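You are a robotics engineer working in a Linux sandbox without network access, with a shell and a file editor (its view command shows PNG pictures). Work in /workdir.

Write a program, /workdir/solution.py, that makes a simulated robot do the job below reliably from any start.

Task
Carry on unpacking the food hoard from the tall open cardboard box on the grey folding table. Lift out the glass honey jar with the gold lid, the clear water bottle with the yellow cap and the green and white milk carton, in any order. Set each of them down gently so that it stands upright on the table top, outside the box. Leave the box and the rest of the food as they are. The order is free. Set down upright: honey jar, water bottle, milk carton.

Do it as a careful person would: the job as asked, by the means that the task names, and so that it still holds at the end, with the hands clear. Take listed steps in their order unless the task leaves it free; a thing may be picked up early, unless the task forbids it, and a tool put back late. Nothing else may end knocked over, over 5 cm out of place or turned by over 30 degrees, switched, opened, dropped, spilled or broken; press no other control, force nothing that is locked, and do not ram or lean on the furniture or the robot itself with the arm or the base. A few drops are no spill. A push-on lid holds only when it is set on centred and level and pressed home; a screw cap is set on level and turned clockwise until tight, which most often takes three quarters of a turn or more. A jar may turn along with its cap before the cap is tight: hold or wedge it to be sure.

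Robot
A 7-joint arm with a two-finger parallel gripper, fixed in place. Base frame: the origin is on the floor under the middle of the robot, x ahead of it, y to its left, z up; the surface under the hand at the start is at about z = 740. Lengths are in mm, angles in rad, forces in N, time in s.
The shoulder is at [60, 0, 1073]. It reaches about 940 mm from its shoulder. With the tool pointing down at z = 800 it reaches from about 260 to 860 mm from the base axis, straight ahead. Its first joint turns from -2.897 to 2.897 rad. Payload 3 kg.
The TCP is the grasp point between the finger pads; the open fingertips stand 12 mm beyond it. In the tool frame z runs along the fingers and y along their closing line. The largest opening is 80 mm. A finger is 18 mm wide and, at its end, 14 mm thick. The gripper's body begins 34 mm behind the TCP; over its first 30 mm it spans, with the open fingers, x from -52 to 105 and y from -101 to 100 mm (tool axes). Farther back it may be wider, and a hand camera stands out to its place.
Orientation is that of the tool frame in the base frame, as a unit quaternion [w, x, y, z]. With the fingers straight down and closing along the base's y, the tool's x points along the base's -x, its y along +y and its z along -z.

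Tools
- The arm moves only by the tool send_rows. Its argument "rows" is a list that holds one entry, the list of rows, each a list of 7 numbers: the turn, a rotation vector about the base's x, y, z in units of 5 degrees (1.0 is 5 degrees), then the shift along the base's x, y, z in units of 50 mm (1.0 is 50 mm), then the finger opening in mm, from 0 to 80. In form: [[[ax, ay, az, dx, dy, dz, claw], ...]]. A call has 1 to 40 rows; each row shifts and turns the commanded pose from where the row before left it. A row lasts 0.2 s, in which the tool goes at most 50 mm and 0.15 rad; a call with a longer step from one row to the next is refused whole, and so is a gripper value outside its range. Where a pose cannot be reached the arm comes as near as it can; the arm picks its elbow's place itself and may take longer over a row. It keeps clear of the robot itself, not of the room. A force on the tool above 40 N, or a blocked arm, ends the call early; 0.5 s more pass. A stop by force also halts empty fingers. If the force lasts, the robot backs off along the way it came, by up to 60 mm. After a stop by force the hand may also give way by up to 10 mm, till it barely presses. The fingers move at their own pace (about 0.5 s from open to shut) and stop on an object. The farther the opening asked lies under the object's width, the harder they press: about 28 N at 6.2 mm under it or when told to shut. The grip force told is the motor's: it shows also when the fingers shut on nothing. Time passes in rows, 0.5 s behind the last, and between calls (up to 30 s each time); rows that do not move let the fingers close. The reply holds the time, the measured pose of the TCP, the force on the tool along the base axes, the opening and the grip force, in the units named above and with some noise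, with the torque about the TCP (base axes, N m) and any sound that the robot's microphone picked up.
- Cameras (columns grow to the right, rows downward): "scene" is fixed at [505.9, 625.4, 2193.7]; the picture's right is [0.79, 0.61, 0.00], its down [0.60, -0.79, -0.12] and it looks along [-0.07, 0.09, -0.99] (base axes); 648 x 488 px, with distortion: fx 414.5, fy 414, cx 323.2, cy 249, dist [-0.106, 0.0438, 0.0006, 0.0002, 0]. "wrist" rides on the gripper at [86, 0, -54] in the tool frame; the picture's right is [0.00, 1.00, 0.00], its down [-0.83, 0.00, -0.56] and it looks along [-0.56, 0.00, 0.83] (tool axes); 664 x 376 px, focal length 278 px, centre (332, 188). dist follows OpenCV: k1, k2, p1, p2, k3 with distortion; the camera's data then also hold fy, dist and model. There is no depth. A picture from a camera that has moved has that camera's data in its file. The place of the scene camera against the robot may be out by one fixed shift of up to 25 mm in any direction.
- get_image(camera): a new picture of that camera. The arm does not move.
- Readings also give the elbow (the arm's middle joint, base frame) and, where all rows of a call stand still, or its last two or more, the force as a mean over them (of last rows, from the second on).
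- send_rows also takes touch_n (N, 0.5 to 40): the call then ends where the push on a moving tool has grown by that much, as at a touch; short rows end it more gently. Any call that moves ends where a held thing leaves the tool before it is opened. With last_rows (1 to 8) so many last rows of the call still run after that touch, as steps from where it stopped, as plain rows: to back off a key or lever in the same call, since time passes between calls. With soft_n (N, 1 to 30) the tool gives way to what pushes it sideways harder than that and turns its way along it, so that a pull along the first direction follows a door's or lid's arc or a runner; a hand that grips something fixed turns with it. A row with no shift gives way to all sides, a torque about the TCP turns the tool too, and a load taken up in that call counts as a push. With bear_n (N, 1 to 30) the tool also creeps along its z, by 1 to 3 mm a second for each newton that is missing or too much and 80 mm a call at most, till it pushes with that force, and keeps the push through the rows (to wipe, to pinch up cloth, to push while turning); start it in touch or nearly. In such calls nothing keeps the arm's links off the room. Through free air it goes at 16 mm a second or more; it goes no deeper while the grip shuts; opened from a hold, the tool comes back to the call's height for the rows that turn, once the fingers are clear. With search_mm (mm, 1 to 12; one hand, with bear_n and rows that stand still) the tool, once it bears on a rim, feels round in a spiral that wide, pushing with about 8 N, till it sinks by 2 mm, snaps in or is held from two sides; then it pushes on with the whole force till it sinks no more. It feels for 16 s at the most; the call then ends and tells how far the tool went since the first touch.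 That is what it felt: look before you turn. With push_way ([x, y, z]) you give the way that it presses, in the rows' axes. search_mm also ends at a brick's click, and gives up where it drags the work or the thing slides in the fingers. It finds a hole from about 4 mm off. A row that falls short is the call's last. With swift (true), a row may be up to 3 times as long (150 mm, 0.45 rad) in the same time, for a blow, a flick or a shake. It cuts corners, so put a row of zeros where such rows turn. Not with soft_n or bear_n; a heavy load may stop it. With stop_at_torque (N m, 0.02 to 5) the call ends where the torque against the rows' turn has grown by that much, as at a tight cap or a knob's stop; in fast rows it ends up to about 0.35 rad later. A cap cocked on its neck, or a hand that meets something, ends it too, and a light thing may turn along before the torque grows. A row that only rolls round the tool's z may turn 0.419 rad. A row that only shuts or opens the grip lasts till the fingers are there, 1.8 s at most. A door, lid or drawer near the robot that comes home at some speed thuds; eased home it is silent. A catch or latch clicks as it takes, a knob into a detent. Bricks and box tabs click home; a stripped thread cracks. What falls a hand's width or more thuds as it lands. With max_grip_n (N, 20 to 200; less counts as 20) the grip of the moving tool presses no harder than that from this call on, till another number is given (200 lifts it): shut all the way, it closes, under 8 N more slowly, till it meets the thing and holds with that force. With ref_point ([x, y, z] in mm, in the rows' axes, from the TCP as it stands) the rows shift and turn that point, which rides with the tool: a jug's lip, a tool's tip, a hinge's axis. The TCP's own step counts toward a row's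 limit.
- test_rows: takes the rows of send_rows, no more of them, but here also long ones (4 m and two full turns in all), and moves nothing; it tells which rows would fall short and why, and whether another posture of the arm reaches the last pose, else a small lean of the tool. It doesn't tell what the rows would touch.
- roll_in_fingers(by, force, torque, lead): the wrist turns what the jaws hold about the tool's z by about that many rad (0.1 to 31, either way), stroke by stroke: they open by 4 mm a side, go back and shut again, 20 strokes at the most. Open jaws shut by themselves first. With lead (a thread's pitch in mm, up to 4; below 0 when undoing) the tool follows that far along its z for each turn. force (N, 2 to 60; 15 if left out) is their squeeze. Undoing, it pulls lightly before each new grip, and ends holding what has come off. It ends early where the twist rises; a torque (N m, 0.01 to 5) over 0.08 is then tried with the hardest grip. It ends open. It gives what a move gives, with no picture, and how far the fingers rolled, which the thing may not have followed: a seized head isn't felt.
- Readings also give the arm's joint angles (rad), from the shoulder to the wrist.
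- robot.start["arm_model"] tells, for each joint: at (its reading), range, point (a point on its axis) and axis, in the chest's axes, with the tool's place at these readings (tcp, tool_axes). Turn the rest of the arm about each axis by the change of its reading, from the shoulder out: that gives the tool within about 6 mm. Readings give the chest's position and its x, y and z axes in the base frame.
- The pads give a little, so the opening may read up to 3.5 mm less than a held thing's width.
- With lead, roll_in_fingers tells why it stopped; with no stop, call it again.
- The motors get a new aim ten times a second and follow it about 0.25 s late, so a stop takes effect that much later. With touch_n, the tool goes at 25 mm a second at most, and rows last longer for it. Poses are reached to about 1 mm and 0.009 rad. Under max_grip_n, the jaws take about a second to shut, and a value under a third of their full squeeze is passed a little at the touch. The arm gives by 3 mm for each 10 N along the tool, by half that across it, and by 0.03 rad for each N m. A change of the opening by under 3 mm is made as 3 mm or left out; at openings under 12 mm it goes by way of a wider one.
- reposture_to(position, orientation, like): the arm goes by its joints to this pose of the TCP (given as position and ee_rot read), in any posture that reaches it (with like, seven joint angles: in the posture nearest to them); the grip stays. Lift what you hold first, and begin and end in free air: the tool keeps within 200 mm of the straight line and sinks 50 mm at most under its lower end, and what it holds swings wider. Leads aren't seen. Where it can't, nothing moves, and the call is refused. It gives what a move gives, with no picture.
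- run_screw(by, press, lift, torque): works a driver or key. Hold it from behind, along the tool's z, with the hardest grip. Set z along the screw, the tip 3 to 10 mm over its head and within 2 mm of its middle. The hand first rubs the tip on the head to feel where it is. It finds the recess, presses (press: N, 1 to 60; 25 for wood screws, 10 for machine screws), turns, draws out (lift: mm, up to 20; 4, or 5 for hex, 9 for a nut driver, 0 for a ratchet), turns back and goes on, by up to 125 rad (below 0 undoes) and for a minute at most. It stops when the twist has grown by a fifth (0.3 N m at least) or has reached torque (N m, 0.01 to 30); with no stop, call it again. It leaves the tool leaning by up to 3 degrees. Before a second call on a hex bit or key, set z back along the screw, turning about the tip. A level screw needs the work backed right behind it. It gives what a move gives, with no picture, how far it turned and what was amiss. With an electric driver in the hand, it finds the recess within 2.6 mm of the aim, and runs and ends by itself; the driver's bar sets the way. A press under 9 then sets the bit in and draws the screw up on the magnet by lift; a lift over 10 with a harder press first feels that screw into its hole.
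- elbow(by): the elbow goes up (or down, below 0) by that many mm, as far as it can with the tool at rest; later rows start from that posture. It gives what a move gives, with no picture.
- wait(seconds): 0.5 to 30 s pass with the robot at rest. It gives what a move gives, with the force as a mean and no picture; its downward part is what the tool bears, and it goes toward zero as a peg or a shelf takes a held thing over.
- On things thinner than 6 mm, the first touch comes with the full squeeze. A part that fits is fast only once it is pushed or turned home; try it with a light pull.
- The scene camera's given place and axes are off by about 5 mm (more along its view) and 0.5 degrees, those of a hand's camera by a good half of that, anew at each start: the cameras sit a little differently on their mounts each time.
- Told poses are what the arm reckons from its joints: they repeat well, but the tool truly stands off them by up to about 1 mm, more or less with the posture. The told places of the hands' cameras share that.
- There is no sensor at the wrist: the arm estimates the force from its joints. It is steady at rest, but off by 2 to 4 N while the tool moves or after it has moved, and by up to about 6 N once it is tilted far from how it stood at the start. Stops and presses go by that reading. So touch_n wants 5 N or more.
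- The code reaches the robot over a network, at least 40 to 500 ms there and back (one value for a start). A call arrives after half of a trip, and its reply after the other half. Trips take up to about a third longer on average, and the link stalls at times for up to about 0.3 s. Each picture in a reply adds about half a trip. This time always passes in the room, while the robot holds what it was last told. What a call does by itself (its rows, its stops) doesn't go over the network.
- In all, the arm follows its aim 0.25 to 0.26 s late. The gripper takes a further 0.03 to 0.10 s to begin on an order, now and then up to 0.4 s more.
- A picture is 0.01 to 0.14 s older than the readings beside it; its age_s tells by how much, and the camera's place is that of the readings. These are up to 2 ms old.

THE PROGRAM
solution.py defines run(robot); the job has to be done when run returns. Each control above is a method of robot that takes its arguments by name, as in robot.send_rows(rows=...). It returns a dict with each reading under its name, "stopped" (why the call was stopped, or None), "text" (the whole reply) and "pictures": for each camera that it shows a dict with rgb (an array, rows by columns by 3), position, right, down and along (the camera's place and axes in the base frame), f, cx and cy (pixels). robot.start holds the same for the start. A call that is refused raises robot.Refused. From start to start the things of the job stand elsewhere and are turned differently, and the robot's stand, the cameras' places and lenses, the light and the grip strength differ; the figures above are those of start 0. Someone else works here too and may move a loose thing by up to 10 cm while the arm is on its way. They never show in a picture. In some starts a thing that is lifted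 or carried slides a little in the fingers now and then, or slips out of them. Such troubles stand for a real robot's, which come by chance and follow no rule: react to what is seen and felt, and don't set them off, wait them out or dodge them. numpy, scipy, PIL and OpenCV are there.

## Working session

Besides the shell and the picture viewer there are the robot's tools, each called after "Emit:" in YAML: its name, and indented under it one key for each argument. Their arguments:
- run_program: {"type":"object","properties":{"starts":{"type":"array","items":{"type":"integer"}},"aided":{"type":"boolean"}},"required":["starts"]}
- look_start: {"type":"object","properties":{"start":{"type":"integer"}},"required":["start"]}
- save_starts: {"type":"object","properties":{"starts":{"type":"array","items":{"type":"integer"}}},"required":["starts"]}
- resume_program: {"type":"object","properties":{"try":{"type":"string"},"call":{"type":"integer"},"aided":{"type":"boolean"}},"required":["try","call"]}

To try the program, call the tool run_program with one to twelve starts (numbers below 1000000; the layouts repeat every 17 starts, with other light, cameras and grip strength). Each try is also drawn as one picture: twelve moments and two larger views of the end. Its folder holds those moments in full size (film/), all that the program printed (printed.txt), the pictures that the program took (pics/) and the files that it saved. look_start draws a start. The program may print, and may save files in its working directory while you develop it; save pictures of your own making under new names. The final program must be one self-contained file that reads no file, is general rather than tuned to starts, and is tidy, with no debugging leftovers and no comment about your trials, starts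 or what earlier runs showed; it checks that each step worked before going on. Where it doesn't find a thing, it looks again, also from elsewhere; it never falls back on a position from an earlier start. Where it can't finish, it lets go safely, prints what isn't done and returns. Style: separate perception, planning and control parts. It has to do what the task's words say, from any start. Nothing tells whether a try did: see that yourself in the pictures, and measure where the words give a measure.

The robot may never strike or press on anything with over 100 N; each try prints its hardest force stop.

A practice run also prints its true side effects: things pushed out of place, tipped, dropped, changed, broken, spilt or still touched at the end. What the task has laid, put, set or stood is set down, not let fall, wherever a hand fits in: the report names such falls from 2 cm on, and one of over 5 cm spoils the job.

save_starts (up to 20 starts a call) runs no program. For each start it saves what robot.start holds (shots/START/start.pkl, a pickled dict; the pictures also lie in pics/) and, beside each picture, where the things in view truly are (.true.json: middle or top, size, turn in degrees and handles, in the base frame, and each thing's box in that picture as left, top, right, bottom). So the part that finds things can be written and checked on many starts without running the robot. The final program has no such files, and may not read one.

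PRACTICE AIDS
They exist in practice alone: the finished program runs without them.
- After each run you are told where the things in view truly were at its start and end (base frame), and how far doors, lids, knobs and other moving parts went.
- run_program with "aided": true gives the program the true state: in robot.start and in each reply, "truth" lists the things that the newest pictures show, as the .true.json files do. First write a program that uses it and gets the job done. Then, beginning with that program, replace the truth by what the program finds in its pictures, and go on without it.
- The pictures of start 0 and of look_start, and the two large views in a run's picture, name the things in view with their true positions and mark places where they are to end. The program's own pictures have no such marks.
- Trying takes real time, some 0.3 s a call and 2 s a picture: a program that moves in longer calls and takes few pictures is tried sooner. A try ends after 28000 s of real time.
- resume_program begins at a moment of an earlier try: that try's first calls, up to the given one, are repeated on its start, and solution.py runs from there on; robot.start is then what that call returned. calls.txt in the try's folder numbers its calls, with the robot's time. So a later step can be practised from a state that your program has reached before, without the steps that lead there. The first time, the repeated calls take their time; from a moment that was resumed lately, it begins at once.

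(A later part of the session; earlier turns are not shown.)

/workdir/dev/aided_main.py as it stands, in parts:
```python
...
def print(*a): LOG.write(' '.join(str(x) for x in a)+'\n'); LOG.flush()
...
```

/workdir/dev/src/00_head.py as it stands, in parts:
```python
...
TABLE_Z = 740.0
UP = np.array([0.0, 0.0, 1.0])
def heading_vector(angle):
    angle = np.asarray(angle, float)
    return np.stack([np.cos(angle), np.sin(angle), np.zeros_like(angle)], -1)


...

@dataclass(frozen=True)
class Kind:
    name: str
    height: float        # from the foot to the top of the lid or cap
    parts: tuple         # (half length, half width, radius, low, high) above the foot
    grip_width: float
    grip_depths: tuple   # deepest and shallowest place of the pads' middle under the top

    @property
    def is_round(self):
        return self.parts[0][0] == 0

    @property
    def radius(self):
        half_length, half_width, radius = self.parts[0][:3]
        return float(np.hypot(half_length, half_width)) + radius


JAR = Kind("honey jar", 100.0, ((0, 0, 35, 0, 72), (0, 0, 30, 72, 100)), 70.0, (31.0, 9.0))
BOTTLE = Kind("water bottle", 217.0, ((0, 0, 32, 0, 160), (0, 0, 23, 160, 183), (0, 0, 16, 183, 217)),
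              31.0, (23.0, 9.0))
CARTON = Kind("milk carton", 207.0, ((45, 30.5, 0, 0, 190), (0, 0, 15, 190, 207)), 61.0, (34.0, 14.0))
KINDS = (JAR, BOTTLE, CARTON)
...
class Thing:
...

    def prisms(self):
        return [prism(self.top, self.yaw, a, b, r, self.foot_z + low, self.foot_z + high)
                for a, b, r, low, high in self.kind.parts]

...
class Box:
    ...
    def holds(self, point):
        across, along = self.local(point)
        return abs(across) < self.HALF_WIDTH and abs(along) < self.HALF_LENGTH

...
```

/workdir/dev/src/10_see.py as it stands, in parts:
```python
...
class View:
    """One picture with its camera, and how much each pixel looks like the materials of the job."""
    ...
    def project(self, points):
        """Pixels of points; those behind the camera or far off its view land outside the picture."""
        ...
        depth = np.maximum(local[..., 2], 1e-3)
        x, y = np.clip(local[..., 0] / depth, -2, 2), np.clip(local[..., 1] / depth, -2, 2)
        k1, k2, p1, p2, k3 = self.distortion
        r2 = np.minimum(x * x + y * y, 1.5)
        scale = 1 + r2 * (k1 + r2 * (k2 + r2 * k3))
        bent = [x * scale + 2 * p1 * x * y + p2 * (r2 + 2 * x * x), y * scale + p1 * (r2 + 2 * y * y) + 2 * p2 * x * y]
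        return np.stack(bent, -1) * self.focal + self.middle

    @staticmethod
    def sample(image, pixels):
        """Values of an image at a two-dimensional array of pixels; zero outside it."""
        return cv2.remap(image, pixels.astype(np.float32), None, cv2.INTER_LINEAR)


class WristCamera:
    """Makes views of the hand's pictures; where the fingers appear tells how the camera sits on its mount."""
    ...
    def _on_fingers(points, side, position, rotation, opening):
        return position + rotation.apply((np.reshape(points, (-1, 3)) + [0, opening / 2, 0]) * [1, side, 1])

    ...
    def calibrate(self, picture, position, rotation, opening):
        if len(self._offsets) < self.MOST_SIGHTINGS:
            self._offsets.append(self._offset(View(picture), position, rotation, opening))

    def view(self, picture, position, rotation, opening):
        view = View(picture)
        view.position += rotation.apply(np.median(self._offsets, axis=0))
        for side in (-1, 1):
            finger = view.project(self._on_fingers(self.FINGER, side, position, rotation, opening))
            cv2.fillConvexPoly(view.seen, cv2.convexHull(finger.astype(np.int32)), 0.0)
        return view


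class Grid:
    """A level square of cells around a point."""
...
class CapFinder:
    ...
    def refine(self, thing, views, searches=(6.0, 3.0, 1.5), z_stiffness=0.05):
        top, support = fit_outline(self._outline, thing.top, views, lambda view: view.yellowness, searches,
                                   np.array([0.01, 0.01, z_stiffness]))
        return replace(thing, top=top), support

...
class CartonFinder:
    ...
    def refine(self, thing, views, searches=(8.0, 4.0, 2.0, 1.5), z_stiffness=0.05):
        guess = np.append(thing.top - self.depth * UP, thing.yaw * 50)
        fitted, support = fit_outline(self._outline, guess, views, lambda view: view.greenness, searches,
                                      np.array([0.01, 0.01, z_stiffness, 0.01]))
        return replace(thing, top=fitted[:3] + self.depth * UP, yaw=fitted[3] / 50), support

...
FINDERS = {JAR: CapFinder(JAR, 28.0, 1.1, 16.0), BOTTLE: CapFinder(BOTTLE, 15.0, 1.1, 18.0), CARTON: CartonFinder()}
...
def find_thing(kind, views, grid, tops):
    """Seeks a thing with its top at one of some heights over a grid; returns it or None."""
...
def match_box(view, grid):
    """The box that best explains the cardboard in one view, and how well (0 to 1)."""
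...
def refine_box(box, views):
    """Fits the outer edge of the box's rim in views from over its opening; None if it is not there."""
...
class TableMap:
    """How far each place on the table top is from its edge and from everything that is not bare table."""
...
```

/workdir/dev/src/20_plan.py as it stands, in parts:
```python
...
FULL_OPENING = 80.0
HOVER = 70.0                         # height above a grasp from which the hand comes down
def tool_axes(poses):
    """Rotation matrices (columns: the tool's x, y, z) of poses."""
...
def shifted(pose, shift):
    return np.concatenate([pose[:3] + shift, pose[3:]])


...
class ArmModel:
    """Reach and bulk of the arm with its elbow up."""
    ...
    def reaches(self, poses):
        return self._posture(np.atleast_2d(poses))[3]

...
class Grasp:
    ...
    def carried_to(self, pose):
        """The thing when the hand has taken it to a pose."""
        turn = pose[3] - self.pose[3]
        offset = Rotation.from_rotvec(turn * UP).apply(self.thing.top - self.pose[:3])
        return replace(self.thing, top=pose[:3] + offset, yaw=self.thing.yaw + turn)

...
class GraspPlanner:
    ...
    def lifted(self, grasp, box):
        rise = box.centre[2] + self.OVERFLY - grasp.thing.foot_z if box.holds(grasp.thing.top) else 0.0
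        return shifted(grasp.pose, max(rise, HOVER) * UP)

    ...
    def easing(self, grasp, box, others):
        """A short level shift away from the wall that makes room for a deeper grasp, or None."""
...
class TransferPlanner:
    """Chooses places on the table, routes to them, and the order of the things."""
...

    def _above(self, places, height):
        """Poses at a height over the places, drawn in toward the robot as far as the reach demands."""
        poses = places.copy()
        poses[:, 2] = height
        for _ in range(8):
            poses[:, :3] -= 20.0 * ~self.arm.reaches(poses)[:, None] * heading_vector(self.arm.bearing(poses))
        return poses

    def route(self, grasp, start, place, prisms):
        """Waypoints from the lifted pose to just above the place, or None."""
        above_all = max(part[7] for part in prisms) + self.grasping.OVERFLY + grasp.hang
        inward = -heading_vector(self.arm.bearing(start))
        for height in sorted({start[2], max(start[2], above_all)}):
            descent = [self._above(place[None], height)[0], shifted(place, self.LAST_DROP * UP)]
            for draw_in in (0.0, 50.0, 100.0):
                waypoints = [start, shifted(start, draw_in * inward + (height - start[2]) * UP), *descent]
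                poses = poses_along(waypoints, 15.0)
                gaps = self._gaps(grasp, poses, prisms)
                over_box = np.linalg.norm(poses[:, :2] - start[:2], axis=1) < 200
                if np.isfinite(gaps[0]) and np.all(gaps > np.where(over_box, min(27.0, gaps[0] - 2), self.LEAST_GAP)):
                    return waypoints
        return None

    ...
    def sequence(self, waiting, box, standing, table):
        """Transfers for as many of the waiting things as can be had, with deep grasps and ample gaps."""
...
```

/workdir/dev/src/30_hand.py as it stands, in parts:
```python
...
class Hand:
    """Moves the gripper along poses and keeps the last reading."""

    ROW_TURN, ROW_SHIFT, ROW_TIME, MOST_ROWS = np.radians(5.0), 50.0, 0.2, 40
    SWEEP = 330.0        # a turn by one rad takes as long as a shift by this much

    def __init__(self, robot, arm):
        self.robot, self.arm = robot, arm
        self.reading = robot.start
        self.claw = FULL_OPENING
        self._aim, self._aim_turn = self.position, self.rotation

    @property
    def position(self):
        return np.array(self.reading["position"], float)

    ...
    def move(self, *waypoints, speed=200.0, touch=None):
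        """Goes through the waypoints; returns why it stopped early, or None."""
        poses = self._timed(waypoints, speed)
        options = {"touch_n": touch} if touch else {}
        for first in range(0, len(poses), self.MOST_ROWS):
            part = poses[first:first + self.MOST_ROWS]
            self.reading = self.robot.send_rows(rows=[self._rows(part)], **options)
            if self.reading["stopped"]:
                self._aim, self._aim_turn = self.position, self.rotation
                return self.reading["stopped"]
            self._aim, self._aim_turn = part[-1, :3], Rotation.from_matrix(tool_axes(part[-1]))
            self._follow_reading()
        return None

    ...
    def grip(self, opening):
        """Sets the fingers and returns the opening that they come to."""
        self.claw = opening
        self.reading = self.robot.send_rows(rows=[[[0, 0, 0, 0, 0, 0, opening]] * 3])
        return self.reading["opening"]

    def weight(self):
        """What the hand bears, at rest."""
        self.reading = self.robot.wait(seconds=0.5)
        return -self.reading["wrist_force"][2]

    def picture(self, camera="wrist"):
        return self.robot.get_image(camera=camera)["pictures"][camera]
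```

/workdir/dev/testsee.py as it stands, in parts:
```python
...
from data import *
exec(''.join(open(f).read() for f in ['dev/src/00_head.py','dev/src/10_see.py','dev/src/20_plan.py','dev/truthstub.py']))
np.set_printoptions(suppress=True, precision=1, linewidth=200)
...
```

View /tmp/a.png

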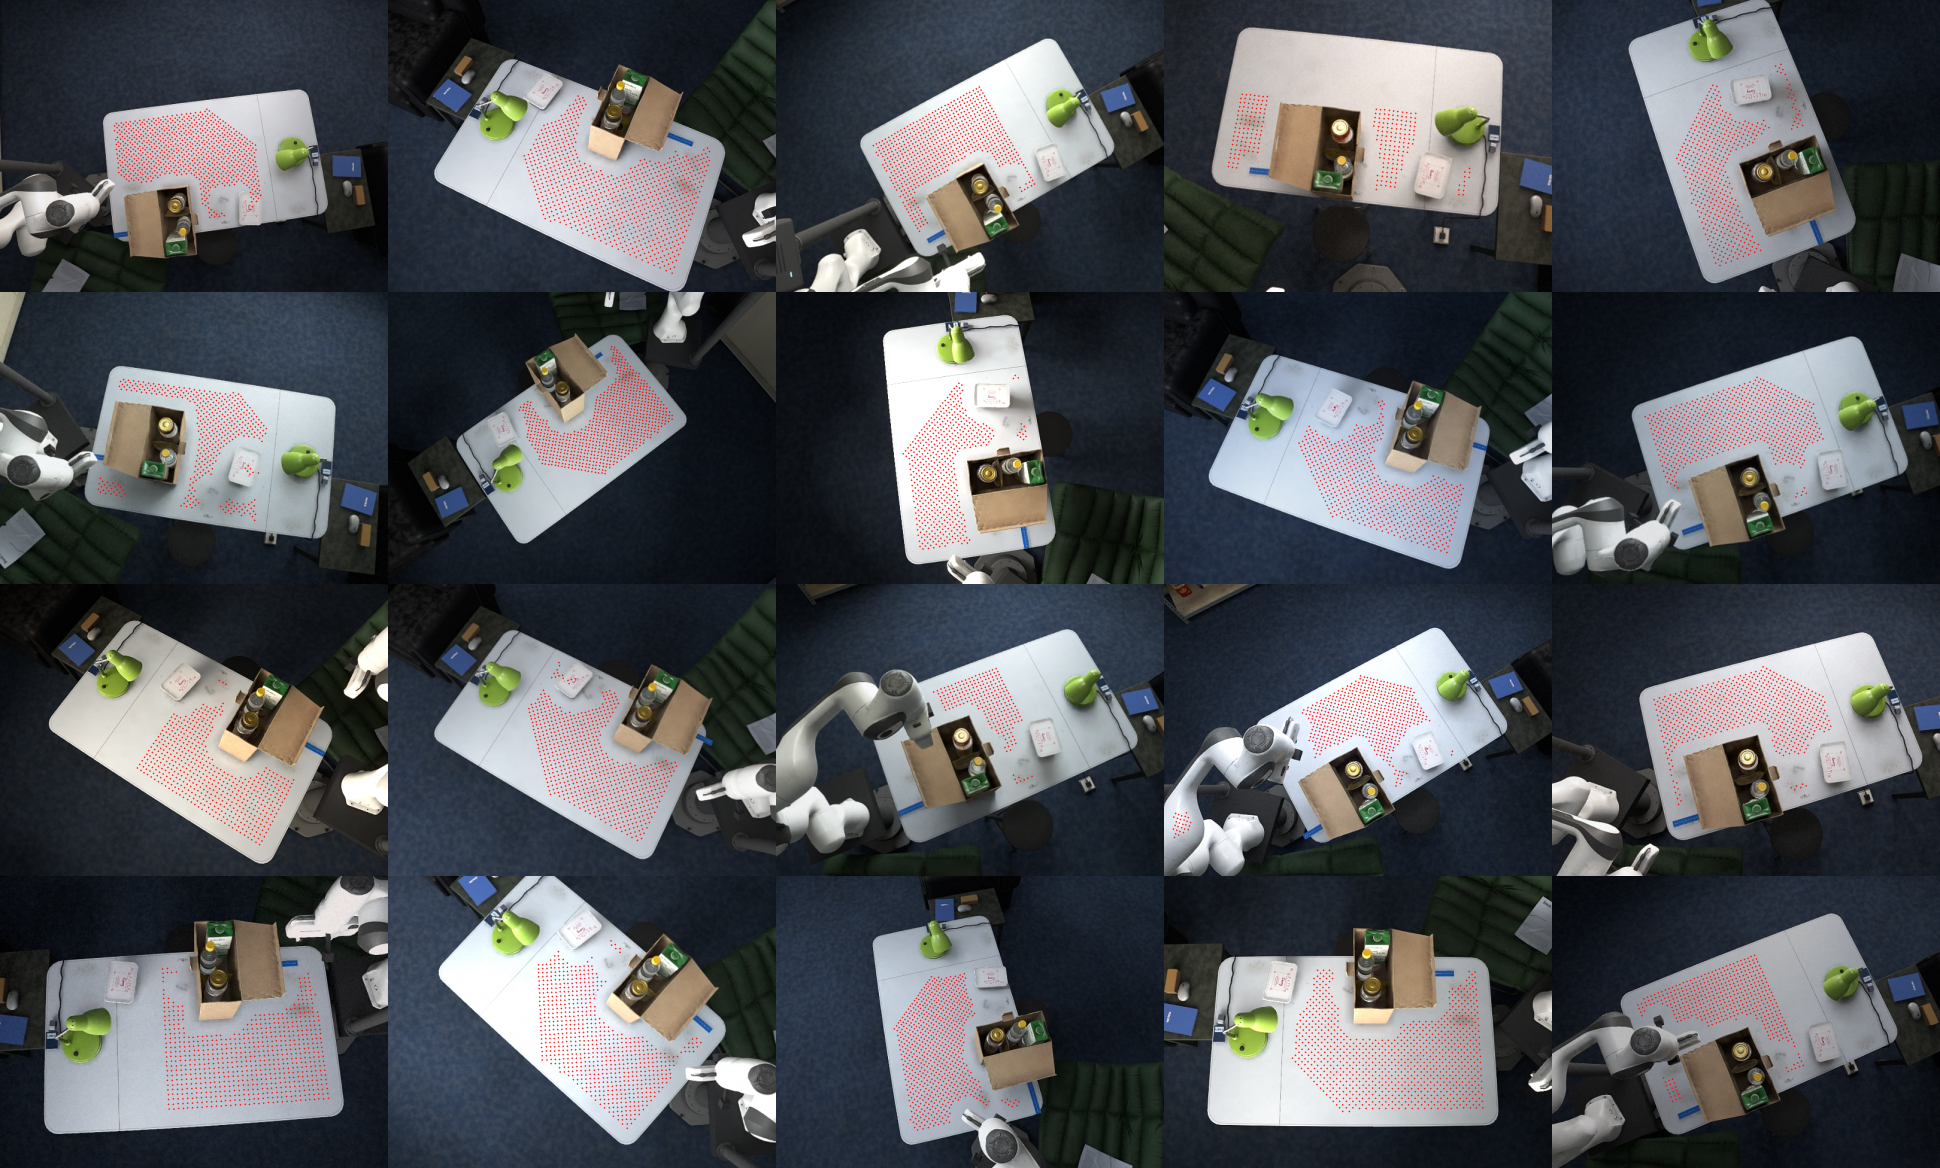

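```bash
cd /workdir; python - <<'E'
s=open('dev/src/10_see.py').read()
s=s.replace('''    @staticmethod
    def sample(image, pixels):''','''    def hide(self, points):
        """Marks what lies behind a convex body as not seen."""
        cv2.fillConvexPoly(self.seen, cv2.convexHull(self.project(points).astype(np.int32)), 0.0)

    @staticmethod
    def sample(image, pixels):''')
s=s.replace('''            finger = view.project(self._on_fingers(self.FINGER, side, position, rotation, opening))
            cv2.fillConvexPoly(view.seen, cv2.convexHull(finger.astype(np.int32)), 0.0)
''','''            view.hide(self._on_fingers(self.FINGER, side, position, rotation, opening))
''')
open('dev/src/10_see.py','w').write(s)

s=open('dev/src/00_head.py').read()
s=s.replace('''    def prisms(self):
        w, n, t, rim''','''    def corners(self, margin):
        """Corners of the box's body, grown by a margin."""
        out, side = heading_vector([self.lid_heading, self.lid_heading + np.pi / 2])
        return np.array([self.centre + u * (self.HALF_WIDTH + margin) * out + v * (self.HALF_LENGTH + margin) * side + z * UP
                         for u in (-1, 1) for v in (-1, 1) for z in (-self.HEIGHT, self.FLAP_HEIGHT)])

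    def prisms(self):
        w, n, t, rim''')
open('dev/src/00_head.py','w').write(s)

s=open('dev/src/20_plan.py').read()
s=s.replace('''@dataclass(frozen=True)
class Grasp:''','''class ViewPlanner:
    """Chooses poses from which the hand's camera looks straight down, and the ways between them."""

    CAMERA, CAMERA_LEAN = np.array([86.0, 0.0, -54.0]), np.radians(34.0)
    WORK_RING = (420.0, 900.0)      # distances from the shoulder at which things are set down
    VIEW_RADIUS, MOST_VIEWS = 260.0, 4

    def __init__(self, arm):
        self.arm = arm

    def pose_over(self, spot, height):
        """The pose with the camera over a spot, or as near to that as the arm reaches."""
        bearing = self.arm.bearing(spot)
        radii = np.arange(300.0, 1000.0, 10.0)
        cameras = [*self.arm.shoulder[:2], height] + radii[:, None] * heading_vector(bearing)
        poses = np.column_stack([cameras - tool_axes([0, 0, 0, bearing, self.CAMERA_LEAN]) @ self.CAMERA,
                                 np.tile([bearing, self.CAMERA_LEAN], (len(radii), 1))])
        miss = np.linalg.norm(cameras[:, :2] - spot[:2], axis=1)
        return poses[np.argmin(np.where(self.arm.reaches(poses), miss, np.inf))]

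    def swing(self, start, goal):
        """Waypoints on an arc round the shoulder."""
        ends = np.array([start, goal])
        bearings = self.arm.bearing(ends)
        radii = np.linalg.norm(ends[:, :2] - self.arm.shoulder[:2], axis=1)
        count = int(abs(bearings[1] - bearings[0]) / 0.15) + 2
        poses = np.linspace(start, goal, count)
        poses[:, :2] = self.arm.shoulder[:2] + (np.linspace(*radii, count)[:, None]
                                                * heading_vector(np.linspace(*bearings, count))[:, :2])
        return list(poses[1:])

    def table_spots(self, table):
        """A few spots from over which all the free table within reach is seen."""
        free = table.spots(45.0)[0]
        distance = np.linalg.norm(free - self.arm.shoulder[:2], axis=1)
        free = free[(distance > self.WORK_RING[0]) & (distance < self.WORK_RING[1])]
        covers = np.linalg.norm(free[:, None] - free, axis=2) < self.VIEW_RADIUS
        unseen, spots = np.ones(len(free), bool), []
        while unseen.sum() > 2 and len(spots) < self.MOST_VIEWS:
            group = unseen & covers[np.argmax(covers[:, unseen].sum(1))]
            spots.append(free[group].mean(0))
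            unseen &= ~group
        return spots


@dataclass(frozen=True)
class Grasp:''')
open('dev/src/20_plan.py','w').write(s)

s=open('dev/src/30_hand.py').read()
s=s.replace('''            if self.reading["stopped"]:
                self._aim, self._aim_turn = self.position, self.rotation
                return self.reading["stopped"]
''','''            if self.reading["stopped"] or np.linalg.norm(self.position - part[-1, :3]) > self.MOST_MISS:
                self._aim, self._aim_turn = self.position, self.rotation
                return self.reading["stopped"] or "the arm fell short"
''')
s=s.replace('''    SWEEP = 330.0  ''','''    MOST_MISS = 8.0
    SWEEP = 330.0  ''')
s=s.replace('''    @property
    def pose(self):''','''    @property
    def opening(self):
        return self.reading["opening"]

    @property
    def is_holding(self):
        return self.claw == 0 and self.opening > 12.0

    @property
    def pose(self):''')
s=s.replace('''        """Sets the fingers and returns the opening that they come to."""
        self.claw = opening
        self.reading = self.robot.send_rows(rows=[[[0, 0, 0, 0, 0, 0, opening]] * 3])
        return self.reading["opening"]
''','''        self.claw = opening
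        self.reading = self.robot.send_rows(rows=[[[0, 0, 0, 0, 0, 0, opening]] * 3])
''')
s=s.replace('''    def picture(self, camera="wrist"):''','''    def picture(self, camera):''')
open('dev/src/30_hand.py','w').write(s)
E
cat > dev/src/40_main.py <<'E'


@dataclass(frozen=True)
class Scene:
    box: Box
    table: TableMap
    waiting: list        # things that stand in the box
    standing: list       # things that stand upright on the table

    def others(self, thing):
        return [other for other in self.waiting + self.standing if other.kind is not thing.kind]


class Surveyor:
    """Takes the cameras round and tells where the box, the things and the free table are."""

    HIGH, LOW = TABLE_Z + 640.0, TABLE_Z + 540.0      # heights of the hand's camera
    CLEAR_Z = TABLE_Z + 450.0                         # the empty hand is above everything from here on
    LEAST_MATCH = 0.45

    def __init__(self, hand):
        self.hand, self.camera, self.viewpoints = hand, WristCamera(), ViewPlanner(hand.arm)
        self.box, self.table_spots, self.last_places = None, [], {}

    def view(self):
        """A view of the hand's camera from where it is."""
        sight = (self.hand.picture("wrist"), self.hand.position, self.hand.rotation, self.hand.opening)
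        if self.hand.claw == FULL_OPENING:
            self.camera.calibrate(*sight)
        return self.camera.view(*sight)

    def go_over(self, spot, height):
        goal, start = self.viewpoints.pose_over(spot, height), self.hand.pose
        raised = shifted(start, max(self.CLEAR_Z - start[2], 0.0) * UP)
        while not self.hand.arm.reaches(raised)[0] and np.linalg.norm(raised[:2] - start[:2]) < 100:
            raised = shifted(raised, -20.0 * heading_vector(self.hand.arm.bearing(raised)))
        self.hand.claw = FULL_OPENING
        self.hand.move(raised, *self.viewpoints.swing(raised, goal), speed=230)

    def _look(self, spot, height):
        self.go_over(spot, height)
        return self.view()

    def _nearest_first(self, spots):
        bearings = [self.hand.arm.bearing(spot) for spot in spots]
        here = self.hand.arm.bearing(self.hand.position)
        order = np.argsort(bearings)
        return [spots[index] for index in (order if len(spots) == 0 or here < np.mean(bearings) else order[::-1])]

    def _box_guesses(self):
        """Rough places of the box: the last one, then from the room's camera, then from a sweep of the hand."""
        if self.box is not None:
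            yield self.box
        shoulder = self.hand.arm.shoulder
        bearing = self.hand.arm.bearing(self.hand.position)
        for turn in (0.0, 0.9, -0.9, 1.8, -1.8):
            if turn:
                view = self._look(shoulder + 600.0 * heading_vector(np.clip(bearing + turn, -2.6, 2.6)), self.HIGH)
                box, match = match_box(view, Grid(view.position, 450.0, 8.0))
                if match > self.LEAST_MATCH:
                    yield box
            box, match = match_box(View(self.hand.picture("scene")), Grid(shoulder, 1100.0, 12.0))
            if match > self.LEAST_MATCH:
                yield box

    def _box_views(self, box, sideways=0.0):
        out, side = heading_vector([box.lid_heading, box.lid_heading + np.pi / 2])
        spots = [box.centre + along * side + sideways * out for along in (-90.0, 90.0)]
        return [self._look(spot, self.LOW) for spot in self._nearest_first(spots)]

    def _survey_box(self):
        """Finds the box; returns views into it, or None."""
        for guess in self._box_guesses():
            overview = self._look(guess.centre + 50.0 * heading_vector(guess.lid_heading), self.HIGH)
            rough, match = match_box(overview, Grid(guess.centre, 400.0, 8.0))
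            if match > self.LEAST_MATCH:
                views = [overview, *self._box_views(rough)]
                box = refine_box(rough, views)
                if box is not None:
                    self.box = box
                    return views
        return None

    def _in_box(self, kind, views):
        rim = self.box.centre[2]
        thing = find_thing(kind, views, Grid(self.box.centre, 200.0, 3.0), rim + np.arange(-30.0, 70.0, 8.0))
        return thing if thing is not None and self.box.holds(thing.top) else None

    def _table_views(self, spots, height):
        views = [self._look(spot, height) for spot in self._nearest_first(spots)]
        for view in views:
            view.hide(self.box.corners(0.0))
        return views

    def _on_table(self, kind, views, around, half_size):
        top = TABLE_Z + kind.height
        thing = find_thing(kind, views, Grid(around, half_size, 4.0), [top]) if views else None
        return thing if thing is not None and abs(thing.top[2] - top) < 15.0 else None

    def _look_again(self, kind):
        """Seeks a thing from close by where it was last had, then from other places over the box."""
        place = self.last_places.get(kind)
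        if place is not None and not self.box.holds(place):
            aside = 50.0 * heading_vector(self.hand.arm.bearing(place) + np.pi / 2)
            thing = self._on_table(kind, self._table_views([place - aside, place + aside], self.LOW), place, 250.0)
            if thing is not None:
                return thing
        return self._in_box(kind, self._box_views(self.box, -50.0) + self._box_views(self.box, 50.0))

    def survey(self):
        """The scene as it is now, or None if the box is not found."""
        if self.box is None and self._survey_box() is None:
            return None
        if not self.table_spots:
            self.table_spots = self.viewpoints.table_spots(TableMap([View(self.hand.picture("scene"))], self.box.centre))
        table_views = self._table_views(self.table_spots, self.HIGH)
        box_views = self._survey_box()
        if box_views is None:
            return None
        things = [self._in_box(kind, box_views) or self._on_table(kind, table_views, self.box.centre, 900.0)
                  or self._look_again(kind) for kind in KINDS]
        things = [thing for thing in things if thing is not None]
        self.last_places.update({thing.kind: thing.top for thing in things})
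        return Scene(self.box, TableMap(table_views, self.box.centre),
                     [thing for thing in things if self.box.holds(thing.top)],
                     [thing for thing in things if not self.box.holds(thing.top)])

    def still_there(self, thing):
        """Whether the hand's camera, from where it is, sees the thing in its place."""
        seen, support = FINDERS[thing.kind].refine(thing, [self.view()], (4.0, 2.0, 1.5), z_stiffness=5.0)
        return support > 0.4 and np.linalg.norm(seen.top - thing.top) < 4.0


class Unpacker:
    """Looks, plans and moves one thing, round by round, until all stand on the table."""

    MOST_ROUNDS = 10
    GRIP_TOUCH, TABLE_TOUCH = 6.0, 7.0
    MOST_SLIDE = 32.0    # a touch this far above the table is no longer the table

    def __init__(self, robot):
        arm = ArmModel(robot.start)
        self.hand = Hand(robot, arm)
        self.surveyor, self.planner = Surveyor(self.hand), TransferPlanner(arm)
        self.eased, self.done = set(), set()

    def unpack(self):
        for rounds_left in range(self.MOST_ROUNDS, -1, -1):
            scene = self.surveyor.survey()
            if scene is None:
                return
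            self.done = {thing.kind for thing in scene.standing}
            if not scene.waiting or rounds_left == 0:
                return
            transfers = self.planner.sequence(scene.waiting, scene.box, scene.standing, scene.table)
            if not transfers:
                return
            self._handle(transfers[0], scene)

    def _handle(self, transfer, scene):
        grasp, kind = transfer.grasp, transfer.grasp.thing.kind
        shift = None if kind in self.eased else self.planner.grasping.easing(grasp, scene.box, scene.others(grasp.thing))
        grasp = self._take(grasp, transfer.route[0])
        if grasp is None:
            print(f"The {kind.name} was not gripped; looking again.")
        elif shift is not None:
            self.eased.add(kind)
            self._ease(grasp, shift)
        elif not (self._lift(grasp, transfer.route[0]) and self._deliver(grasp, transfer, scene)):
            print(f"The {kind.name} did not get to its place; looking again.")
            if self.hand.is_holding:
                self.hand.move(shifted(grasp.pose, (self.hand.pose[2] - grasp.pose[2]) * UP), speed=100)
                self._lower(grasp.pose)
        self._let_go(transfer.grasp.opening)

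    def _take(self, grasp, lifted):
        """Comes down on the thing and shuts the fingers; returns the grasp as it came out, or None."""
        hand, hover = self.hand, shifted(grasp.pose, HOVER * UP)
        hand.claw = grasp.opening
        above = shifted(hover, min(50.0, lifted[2] - hover[2]) * UP)
        if hand.move(above, hover) or not self.surveyor.still_there(grasp.thing):
            return None
        if hand.move(shifted(grasp.pose, 48.0 * UP), speed=100):
            return None
        if hand.move(shifted(grasp.pose, -5.0 * grasp.stops_at_rim * UP), speed=14, touch=self.GRIP_TOUCH):
            hand.move(shifted(hand.pose, 1.0 * UP))
        kind = grasp.thing.kind
        if hand.position[2] - grasp.pose[2] + grasp.shortfall > kind.grip_depths[0] - kind.grip_depths[1] + 2.0:
            return None
        hand.grip(0.0)
        return replace(grasp, pose=hand.pose) if -14.0 < hand.opening - kind.grip_width < 4.0 else None

    def _ease(self, grasp, shift):
        """Sets the thing a little off the wall, so that a finger fits in beside it."""
        raised = shifted(grasp.pose, 3.0 * UP)
        if not self.hand.move(raised, speed=20):
            self.hand.move(shifted(raised, shift), speed=15, touch=self.GRIP_TOUCH)
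        self.hand.move(shifted(self.hand.pose, -3.0 * UP), speed=10)

    def _lift(self, grasp, lifted):
        hand = self.hand
        return not (hand.move(shifted(grasp.pose, 12.0 * UP), speed=25) or hand.move(lifted, speed=100)) and hand.is_holding

    def _deliver(self, grasp, transfer, scene):
        """Carries the lifted thing to its place, or to another one if that is not free, and lowers it."""
        start, others = transfer.route[0], scene.others(grasp.thing)

        def transfers():
            yield transfer
            places, gaps = self.planner.places(grasp, start, scene.box, scene.table)
            apart = np.linalg.norm(places[:, :2] - transfer.place[:2], axis=1) > 100.0
            yield from itertools.islice(self.planner.transfers(grasp, start, places[apart], gaps[apart], scene.box, others), 2)

        for option in transfers():
            place = np.array([*option.place[:2], TABLE_Z + grasp.hang, *option.place[3:]])
            stopped = self.hand.move(*option.route[1:], speed=150)
            if not stopped and self._lower(place) and self.hand.position[2] - place[2] < self.MOST_SLIDE:
                self.surveyor.last_places[grasp.thing.kind] = grasp.carried_to(place).top
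                return True
            if not self.hand.is_holding:
                return False
            height = option.route[1][2]
            self.hand.move(self.planner.above(self.hand.pose[None], height)[0], option.route[1], start, speed=120)
        return False

    def _lower(self, pose):
        """Lowers the held thing until something bears it; returns whether that came about."""
        hand = self.hand
        hanging = hand.weight()
        for _ in range(4):
            stopped = hand.move(shifted(pose, -15.0 * UP), speed=10, touch=self.TABLE_TOUCH)
            if not hand.is_holding:
                return False
            if hand.weight() < hanging - 3.0 or not stopped:
                return True
        return False

    def _let_go(self, opening):
        """Opens the fingers and takes them up off the thing."""
        self.hand.grip(opening)
        self.hand.move(shifted(self.hand.pose, HOVER * UP), speed=100)

    def finish(self):
        """Sets down what the hand may still hold, and says what is not done."""
        if self.hand.is_holding:
            self._lower(np.array([*self.hand.pose[:2], TABLE_Z + 70.0, *self.hand.pose[3:]]))
            self._let_go(FULL_OPENING)
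        missing = [kind.name for kind in KINDS if kind not in self.done]
        if missing:
            print("Not done: not seen upright on the table: " + ", ".join(missing) + ".")
        else:
            print("Done: the honey jar, the water bottle and the milk carton stand on the table.")


def run(robot):
    unpacker = Unpacker(robot)
    try:
        unpacker.unpack()
    except robot.Refused as refusal:
        print(f"The robot refused a move: {refusal}")
    unpacker.finish()
E
sed -i 's/def _above(/def above(/; s/self\._above(/self.above(/g' dev/src/20_plan.py
cat > dev/devtail.py <<'E'


# ---- development only ----
import pickle, time as _time, traceback, sys as _sys
_NAMES = {'honey jar': 'jar', 'water bottle': 'bot', 'long life milk carton': 'car'}
class _Spy:
    def __init__(s, robot):
        s._r = robot; s.start = robot.start; s.Refused = robot.Refused; s.log = []; s.last = robot.start; s.f = open('log.txt', 'w'); s.n = 0
    def say(s, *a): s.f.write(' '.join(str(x) for x in a) + '\n'); s.f.flush()
    def _who(s):
        f = _sys._getframe(2); out = []
        while f:
            if f.f_code.co_name.startswith('_') and f.f_code.co_name not in ('_look',) or f.f_code.co_name in ('still_there', 'finish'): out.append(f.f_code.co_name)
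            if f.f_code.co_name in ('unpack', 'run'): break
            f = f.f_back
        return '/'.join(o.strip('_') for o in out[::-1] if o != '_handle')
    def _note(s, kind, r, who):
        s.n += 1
        if kind != 'pic': s.last = r
        if 'survey' in who or 'views' in who:
            if not r.get('stopped'): return
        rel = ''
        for t in r.get('truth', []) or []:
            if t['name'] in _NAMES and 'position' in r and np.linalg.norm(np.array(t['centre'][:2]) - r['position'][:2]) < 40:
                rel += ' %s rel %s foot %d tilt %s' % (_NAMES[t['name']], np.round(np.array(t['centre']) - r['position']).astype(int), t['foot_top_z'][0], t['tilt'])
        snd = [l for l in r.get('text', '').split('\n') if 'sound' in l.lower() or 'heard' in l.lower()]
        if kind != 'pic': s.say(' ', s.n, who, kind, 't%.0f' % r['time_s'], r['position'], 'o', r['opening'], 'g', r['gripper_force'], 'F', r['wrist_force'], rel, (r.get('stopped') or '')[:70], *snd)
    def send_rows(s, **k): r = s._r.send_rows(**k); s._note('rows', r, s._who()); return r
    def wait(s, **k): r = s._r.wait(**k); s._note('wait', r, s._who()); return r
    def get_image(s, camera):
        r = s._r.get_image(camera=camera); who = s._who(); s._note('pic', r, who)
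        pic = dict(r['pictures'][camera]); pic['rgb'] = cv2.imencode('.png', pic['rgb'])[1]
        s.log.append(dict(tag=who, n=s.n, cam=camera, pic=pic, truth=r.get('truth'), position=s.last['position'], ee_rot=s.last['ee_rot'], opening=s.last['opening'], joints=s.last['joint angles']))
        return r
    def __getattr__(s, n): return getattr(s._r, n)
_run = run
def run(robot):
    np.set_printoptions(suppress=True, precision=1, linewidth=200)
    spy = _Spy(robot); known = {}
    survey, handle, there = Surveyor.survey, Unpacker._handle, Surveyor.still_there
    def _survey(self):
        sc = survey(self)
        for e in spy.log:
            for t in e['truth'] or []: known[t['name']] = t
        def err(t):
            k = known.get({JAR: 'honey jar', BOTTLE: 'water bottle', CARTON: 'long life milk carton'}[t.kind])
            return '%s %s' % (t.kind.name.split()[1][:3], t.top if k is None else t.top - [*k['centre'][:2], k['foot_top_z'][0] + t.kind.height])
        spy.say('SURVEY t%.0f' % spy.last['time_s'], None if sc is None else ('in', [err(t) for t in sc.waiting], 'out', [err(t) for t in sc.standing], len(self.table_spots)))
        return sc
    def _handle(self, T, sc):
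        g = T.grasp
        spy.say('HANDLE', g.thing.kind.name, g.pose[:3], 'h', round(np.degrees(g.pose[3] - self.hand.arm.bearing(g.pose))), 'lean', round(np.degrees(g.pose[4])), 'open', g.opening, 'short', g.shortfall, 'rim', g.stops_at_rim, 'place', T.place[:3], 'merit', round(T.merit))
        return handle(self, T, sc)
    def still_there(self, thing):
        ok = there(self, thing)
        if not ok: spy.say('  NOT THERE')
        return ok
    Surveyor.survey, Unpacker._handle, Surveyor.still_there = _survey, _handle, still_there
    try: _run(spy)
    except Exception: spy.say(traceback.format_exc()); raise
    finally:
        Surveyor.survey, Unpacker._handle, Surveyor.still_there = survey, handle, there
        spy.say('END t', spy.last['time_s']); pickle.dump(spy.log, open('log.pkl', 'wb'))
E
cat > dev/build.sh <<'E'
#!/bin/bash
cd /workdir
cat dev/src/*.py > solution.py
[ "$1" = dev ] && cat dev/devtail.py >> solution.py
python -m py_compile solution.py && python -m pyflakes solution.py 2>/dev/null; wc -l solution.py; rm -rf __pycache__
E
chmod +x dev/build.sh; dev/build.sh dev
```

```text
1281 solution.py
```

Emit:
run_program:
  starts: [0]
  aided: true

```text
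start 0: the program ran to its end; ended at 322 s after 179 calls; force stops 0; side effects: honey tipped; honey was dropped, not set down; picture: runs/011_start0/film.png
truly, at the start (base frame, mm): honey jar middle [519.0, 479.0, 1011.0], turned -135.0 degrees; folding table top [555.0, 774.0, 740.0], turned -135.0 degrees; water bottle middle [616.0, 410.0, 960.0], turned -135.0 degrees; long life milk carton middle [636.0, 333.0, 955.0], turned -135.0 degrees; tuck flap middle [408.0, 278.0, 1047.0], turned to 3.0 degrees (shut 0.0, open 90.0); cardboard box lid middle [464.0, 325.0, 1029.0], turned to 180.1 degrees (shut 0.0, open 180.0); lid middle [519.0, 479.0, 1056.0], turned -135.0 degrees; lid middle [616.0, 410.0, 1063.0], turned -135.0 degrees; lid middle [636.0, 333.0, 1054.0], turned -135.0 degrees; can of kidney beans middle [523.0, 484.0, 908.0], turned -25.0 degrees
truly, at the end (base frame, mm): honey jar middle [293.0, 599.0, 775.0], turned -104.0 degrees; folding table top [555.0, 774.0, 740.0], turned -135.0 degrees; water bottle middle [341.0, 707.0, 846.0], turned -68.0 degrees; long life milk carton middle [150.0, 722.0, 841.0], turned -97.0 degrees; cardboard box lid middle [464.0, 325.0, 1028.0], turned to 180.6 degrees (shut 0.0, open 180.0); tuck flap middle [408.0, 278.0, 1046.0], turned to 3.0 degrees (shut 0.0, open 90.0); locking tongue middle [639.0, 489.0, 1017.0], turned to -6.0 degrees (shut 0.0, open 60.0); locking tab middle [631.0, 481.0, 1001.0], turned to -0.1 degrees (shut 0.0, open 90.0); can of kidney beans middle [523.0, 484.0, 908.0], turned -25.0 degrees; tall cardboard box middle [569.0, 421.0, 885.0], turned -135.0 degrees; lid middle [341.0, 707.0, 950.0], turned -68.0 degrees; trail meal pouch middle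 [556.0, 434.0, 838.0], turned -135.0 degrees; can of kidney beans middle [523.0, 484.0, 798.0], turned -95.0 degrees; can of tomatoes middle [616.0, 410.0, 798.0], turned -135.0 degrees; can of tomatoes middle [636.0, 333.0, 798.0], turned -135.0 degrees
truly, parts that move: tuck flap turns from 0 (shut) to 90 (open) degrees: 3 at the start, 3 to 3 on the way, 3 at the end; cardboard box lid turns from 0 (shut) to 180 (open) degrees: 180.1 at the start, 180.1 to 180.6 on the way, 180.6 at the end; locking tongue turns from 0 (shut) to 60 (open) degrees: -6 at the start, -6 to -6 on the way, -6 at the end; locking tab turns from 0 (shut) to 90 (open) degrees: -0 at the start, -0.1 to -0 on the way, -0.1 at the end
The honey jar did not get to its place; looking again.
The honey jar did not get to its place; looking again.
Not done: not seen upright on the table: honey jar.
```

```bash
cd /workdir; cat runs/011_start0/log.txt | cut -c1-260
```

```text
SURVEY t30 ('in', ['jar [-0.4 -0.1 -1.5]', 'bot [ 0.1  0.2 -0.2]', 'car [ 0.9 -0.6 -0.1]'], 'out', [], 3)
HANDLE water bottle [ 615.9  410.1 1049.8] h 0 lean 5 open 42.0 short 0.0 rim False place [369.2 681.4 937. ] merit 47
  21 take rows t41 [616.2, 410.0, 1120.1] o 41.9 g 0.1 F [0.4, -1.2, -0.3]  bot rel [   0    0 -160] foot 853 tilt 0 
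  23 take rows t43 [615.5, 410.7, 1097.5] o 41.9 g 0.0 F [-2.1, 0.3, -0.6]  bot rel [   0   -1 -138] foot 853 tilt 0 
  24 take rows t48 [616.3, 410.3, 1049.7] o 41.9 g 0.0 F [-0.7, -1.8, 1.7]  bot rel [  0   0 -90] foot 853 tilt 0 
  25 take rows t49 [616.3, 410.3, 1049.9] o 27.2 g 28.0 F [-0.8, -2.0, 2.1]  bot rel [  0   0 -90] foot 853 tilt 0 
  26 lift rows t51 [615.9, 410.4, 1061.0] o 26.1 g 28.0 F [-0.6, -2.7, -3.9]  bot rel [ -1   0 -90] foot 864 tilt 0 
  27 lift rows t54 [616.0, 410.0, 1261.3] o 26.3 g 28.0 F [0.1, 0.4, -4.4]  bot rel [  2   2 -90] foot 1063 tilt 2 
  28 deliver rows t60 [369.9, 681.6, 997.0] o 25.6 g 28.4 F [0.3, -1.3, -3.0]  bot rel [  1   2 -90] foot 799 tilt 2 
  29 deliver/lower wait t61 [369.6, 681.5, 997.1] o 25.6 g 28.0 F [-0.2, -1.3, -3.7]  bot rel [  1   2 -90] foot 799 tilt 2 
  30 deliver/lower rows t68 [369.4, 681.9, 937.7] o 25.6 g 28.0 F [-1.0, -1.5, -1.7]  bot rel [  1   2 -91] foot 739 tilt 2 stopped in row 34: the force on the tool changed by as much as was ask
  31 deliver/lower wait t69 [369.3, 682.0, 937.7] o 25.6 g 27.7 F [-1.0, -1.4, -2.2]  bot rel [  1   2 -91] foot 739 tilt 2 
  32 deliver/lower rows t71 [368.9, 681.5, 937.7] o 25.6 g 28.1 F [-0.8, -0.6, -1.1]  bot rel [  1   2 -91] foot 739 tilt 2 stopped in row 5: the force on the tool changed by as much as was aske
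  33 deliver/lower wait t72 [369.0, 681.5, 937.7] o 25.6 g 28.2 F [-0.9, -0.8, -1.4]  bot rel [  1   2 -91] foot 739 tilt 2 
  34 deliver/lower rows t74 [369.8, 681.6, 937.6] o 25.6 g 27.7 F [-0.7, -0.7, -2.1]  bot rel [  0   2 -91] foot 740 tilt 2 stopped in row 5: the force on the tool changed by as much as was aske
  35 deliver/lower wait t75 [369.8, 681.7, 937.6] o 25.6 g 27.9 F [-0.7, -0.7, -2.5]  bot rel [  0   2 -91] foot 740 tilt 2 
  36 deliver/lower rows t76 [369.5, 681.6, 937.6] o 25.6 g 28.3 F [0.3, -0.9, 0.3]  bot rel [  0   2 -91] foot 740 tilt 2 stopped in row 5: the force on the tool changed by as much as was aske
  37 deliver/lower wait t77 [369.6, 681.7, 937.6] o 25.6 g 28.3 F [0.2, -1.1, -0.3]  bot rel [  0   2 -91] foot 740 tilt 2 
  38 let_go rows t79 [369.6, 681.8, 937.3] o 42.5 g 0.0 F [0.7, -1.6, 0.3]  bot rel [ -2   4 -89] foot 739 tilt 4 
  39 let_go rows t81 [369.4, 682.0, 1008.6] o 42.5 g 0.1 F [-1.1, -0.1, 1.6]  
SURVEY t97 ('in', ['jar [-0.3 -0.1 -1. ]', 'car [ 0.9 -0.5  0.1]'], 'out', ['bot [-0.7  0.4 -2. ]'], 3)
HANDLE honey jar [ 518.7  478.9 1034. ] h 0 lean 0 open 80.0 short 0.0 rim False place [129.4 721.3 812. ] merit 46
  52 take rows t102 [519.0, 478.6, 1104.0] o 79.9 g 0.1 F [0.3, -0.6, 0.4]  jar rel [  0   0 -93] foot 963 tilt 0 
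  54 take rows t104 [518.7, 479.1, 1082.1] o 79.9 g 0.1 F [-1.0, -0.6, 1.7]  jar rel [  0   0 -71] foot 963 tilt 0 
  55 take rows t109 [518.9, 479.0, 1033.8] o 79.9 g 0.1 F [1.4, -0.9, -0.3]  jar rel [  0   0 -23] foot 963 tilt 0 
  56 take rows t110 [519.0, 478.9, 1033.8] o 69.7 g 28.3 F [1.1, -0.9, -0.4]  jar rel [  0   0 -23] foot 963 tilt 0 
  57 lift rows t112 [518.8, 478.7, 1045.2] o 69.7 g 27.8 F [-0.8, -0.5, -3.8]  jar rel [  0   0 -22] foot 975 tilt 0 
  58 lift rows t113 [519.4, 478.4, 1119.5] o 5.9 g 0.1 F [0.4, -1.4, 0.3]  jar rel [  -2   -1 -108] foot 963 tilt 0 stopped in row 6: the held thing left the tool; the commanded pose is 
  59 let_go rows t115 [519.4, 478.3, 1119.8] o 79.9 g 0.1 F [0.6, 0.7, -1.2]  jar rel [  -2   -1 -109] foot 963 tilt 0 
  60 let_go rows t117 [518.8, 478.5, 1189.5] o 79.9 g 0.0 F [-1.1, 1.4, -0.4]  jar rel [  -2   -2 -178] foot 963 tilt 0 
SURVEY t133 ('in', ['jar [ 0.2  0.6 -0.6]', 'car [ 1.  -0.4  0.1]'], 'out', ['bot [-0.7  0.  -1.8]'], 3)
HANDLE honey jar [ 517.2  477.6 1034.4] h 0 lean 0 open 80.0 short 0.0 rim False place [129.7 721.2 812. ] merit 46
  73 take rows t139 [517.5, 477.9, 1104.5] o 79.9 g 0.0 F [-0.3, -1.0, 2.4]  jar rel [  0  -1 -94] foot 963 tilt 0 
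  75 take rows t141 [517.4, 477.7, 1082.6] o 79.9 g 0.1 F [1.4, 0.0, -0.7]  jar rel [  0  -1 -72] foot 963 tilt 0 
  76 take rows t146 [517.3, 477.6, 1033.5] o 79.9 g 0.0 F [0.2, -1.5, 1.9]  jar rel [  0  -1 -22] foot 963 tilt 0 
  77 take rows t147 [517.4, 477.4, 1033.6] o 69.7 g 28.4 F [1.3, -1.3, 2.2]  jar rel [  0   0 -23] foot 963 tilt 0 
  78 lift rows t149 [517.0, 477.4, 1045.2] o 69.7 g 28.0 F [1.0, -1.4, -4.3]  jar rel [  0   1 -22] foot 975 tilt 0 
  79 lift rows t151 [517.2, 477.7, 1137.2] o 69.7 g 27.7 F [-1.4, -0.2, -5.6]  jar rel [  0  -1 -22] foot 1067 tilt 1 
  80 deliver rows t157 [129.1, 721.5, 872.5] o 69.5 g 27.5 F [0.7, -1.6, -4.5]  jar rel [  0   0 -26] foot 798 tilt 1 
  81 deliver/lower wait t158 [129.2, 721.6, 871.7] o 69.5 g 27.5 F [1.2, -1.0, -4.4]  jar rel [  0  -1 -26] foot 798 tilt 1 
  82 deliver/lower rows t165 [129.7, 721.6, 813.3] o 69.5 g 27.3 F [-0.1, -0.9, -2.1]  jar rel [  0   0 -25] foot 740 tilt 0 stopped in row 34: the force on the tool changed by as much as was ask
  83 deliver/lower wait t166 [129.7, 721.6, 813.4] o 69.5 g 27.8 F [0.1, -1.0, -2.6]  jar rel [  0   0 -25] foot 740 tilt 0 
  84 deliver/lower rows t168 [129.8, 721.6, 813.3] o 69.5 g 27.9 F [-0.3, -1.4, -1.9]  jar rel [  0   0 -25] foot 740 tilt 0 stopped in row 5: the force on the tool changed by as much as was aske
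  85 deliver/lower wait t169 [129.8, 721.6, 813.3] o 69.5 g 27.5 F [-0.5, -1.4, -2.6]  jar rel [  0   0 -25] foot 740 tilt 0 
  86 deliver/lower rows t170 [129.5, 721.2, 813.4] o 69.5 g 27.9 F [0.5, -1.1, -1.6]  jar rel [  0   0 -25] foot 740 tilt 0 stopped in row 4: the force on the tool changed by as much as was aske
  87 deliver/lower wait t172 [128.9, 721.4, 813.7] o 69.5 g 27.9 F [-1.6, 0.0, -2.5]  jar rel [  0   0 -26] foot 740 tilt 1 
  88 deliver/lower rows t173 [129.4, 721.5, 813.7] o 69.5 g 27.5 F [-0.2, -0.5, -2.4]  jar rel [  1   0 -26] foot 740 tilt 1 stopped in row 5: the force on the tool changed by as much as was aske
  89 deliver/lower wait t174 [129.3, 721.6, 813.7] o 69.5 g 27.3 F [0.0, -0.4, -3.2]  jar rel [  1   0 -26] foot 740 tilt 1 
  90 deliver rows t182 [516.3, 477.9, 1136.8] o 69.5 g 27.5 F [-1.1, -1.4, -5.0]  jar rel [  0   0 -26] foot 1063 tilt 1 
  91 deliver rows t186 [189.5, 620.6, 1058.3] o 0.0 g 22.0 F [0.2, 0.0, 1.0]  stopped in row 16: the held thing left the tool; the commanded pose is heard: thud
  92 let_go rows t187 [189.5, 620.5, 1058.1] o 79.7 g 0.0 F [0.1, 0.0, 0.6]  
  93 let_go rows t189 [189.3, 620.2, 1128.2] o 79.7 g 0.0 F [0.4, -0.8, 0.9]  
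SURVEY t212 ('in', ['car [ 1.  -0.7 -0.4]'], 'out', ['bot [-1.3 -0.2 -0.7]'], 3)
HANDLE milk carton [ 637.   332.3 1043.6] h 15 lean 0 open 80.0 short 15.0 rim True place [149.6 721.2 931. ] merit 40
  114 take rows t216 [637.7, 332.6, 1112.8] o 79.7 g 0.1 F [-0.3, -0.6, 1.1]  car rel [  -2    0 -158] foot 853 tilt 0 
  116 take rows t218 [637.2, 332.2, 1091.7] o 79.7 g 0.0 F [-1.2, -1.8, 0.5]  car rel [  -1    1 -137] foot 853 tilt 0 
  117 take rows t223 [637.4, 332.2, 1041.9] o 79.6 g 0.0 F [0.9, -1.5, 1.1]  car rel [ -1   1 -87] foot 853 tilt 0 stopped in row 21: the force on the tool changed by as much as was ask
  118 take rows t224 [637.4, 332.2, 1042.0] o 79.7 g 0.0 F [0.7, -1.8, 0.4]  car rel [ -1   1 -87] foot 853 tilt 0 
  119 take rows t226 [637.0, 332.6, 1042.4] o 59.2 g 28.2 F [-1.4, 1.7, -1.7]  car rel [  0   0 -87] foot 853 tilt 0 
  120 ease rows t227 [637.1, 332.4, 1043.9] o 59.2 g 27.9 F [0.6, -0.7, -5.0]  car rel [  0   1 -88] foot 855 tilt 0 
  121 ease rows t229 [626.5, 342.7, 1046.1] o 59.2 g 28.1 F [0.7, -0.7, -4.4]  car rel [  0   0 -87] foot 857 tilt 0 
  122 ease rows t230 [626.9, 343.0, 1042.6] o 59.2 g 27.9 F [0.3, -0.8, -3.5]  car rel [  0   0 -88] foot 853 tilt 0 
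  123 let_go rows t232 [626.9, 343.0, 1042.6] o 79.9 g 0.0 F [0.8, -1.2, -0.1]  car rel [ -1   0 -88] foot 853 tilt 0 
  124 let_go rows t234 [626.8, 342.4, 1112.6] o 79.9 g 0.2 F [-0.3, -0.5, -0.3]  car rel [  -1    1 -158] foot 853 tilt 0 
SURVEY t258 ('in', ['car [ 0.5 -0.3 -0. ]'], 'out', ['bot [-0.6  0.4 -2. ]'], 3)
HANDLE milk carton [ 626.5  342.7 1030. ] h 14 lean 0 open 72.0 short 1.0 rim False place [149.6 721.1 917. ] merit 42
  145 take rows t262 [626.5, 342.7, 1100.1] o 72.0 g 0.1 F [0.3, -0.9, 0.4]  car rel [   0    0 -145] foot 853 tilt 0 
  147 take rows t264 [626.4, 342.3, 1077.5] o 72.0 g 0.1 F [0.4, 0.4, 0.0]  car rel [   0    1 -122] foot 853 tilt 0 
  148 take rows t269 [626.6, 343.0, 1029.7] o 72.0 g 0.0 F [0.4, 0.7, 1.1]  car rel [ -1   0 -75] foot 853 tilt 0 
  149 take rows t270 [627.2, 342.3, 1030.0] o 59.2 g 28.4 F [-0.1, -1.3, 2.4]  car rel [  0   1 -75] foot 853 tilt 0 
  150 lift rows t272 [627.3, 342.4, 1041.4] o 59.2 g 28.2 F [-0.6, -0.4, -4.8]  car rel [  0   1 -75] foot 864 tilt 1 
  151 lift rows t275 [627.3, 342.2, 1241.4] o 59.2 g 27.7 F [-0.7, -0.4, -4.7]  car rel [  0   1 -75] foot 1064 tilt 0 
  152 deliver rows t282 [150.8, 721.8, 977.4] o 59.2 g 27.7 F [2.6, -1.3, -4.0]  car rel [ -1   0 -75] foot 801 tilt 0 
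  153 deliver/lower wait t283 [150.7, 721.7, 977.2] o 59.2 g 28.2 F [2.5, -1.1, -4.6]  car rel [ -1   0 -75] foot 801 tilt 0 
  154 deliver/lower rows t291 [150.7, 721.7, 916.6] o 59.2 g 27.6 F [0.3, 0.2, -1.9]  car rel [  0   0 -75] foot 740 tilt 0 stopped in row 35: the force on the tool changed by as much as was ask
  155 deliver/lower wait t292 [150.7, 721.8, 916.6] o 59.2 g 28.5 F [0.1, -0.1, -1.9]  car rel [  0   0 -75] foot 740 tilt 0 
  156 deliver/lower rows t294 [150.5, 721.7, 916.6] o 59.2 g 27.4 F [0.7, 0.2, -1.1]  car rel [  0   0 -75] foot 740 tilt 0 stopped in row 5: the force on the tool changed by as much as was aske
  157 deliver/lower wait t295 [150.6, 721.7, 916.6] o 59.2 g 28.1 F [0.6, 0.1, -1.4]  car rel [ -1   0 -75] foot 740 tilt 0 
  158 let_go rows t296 [150.6, 721.7, 916.6] o 72.2 g 0.0 F [-0.9, 0.7, 1.6]  car rel [ -1   0 -76] foot 740 tilt 0 
  159 let_go rows t298 [150.1, 721.8, 986.6] o 72.2 g 0.1 F [0.5, 0.7, 1.8]  car rel [   0    0 -146] foot 740 tilt 0 
SURVEY t322 ('in', [], 'out', ['bot [ 0.1  0.9 -2.9]', 'car [ 0.2 -0.1 -2.5]'], 3)
END t 322.1
```

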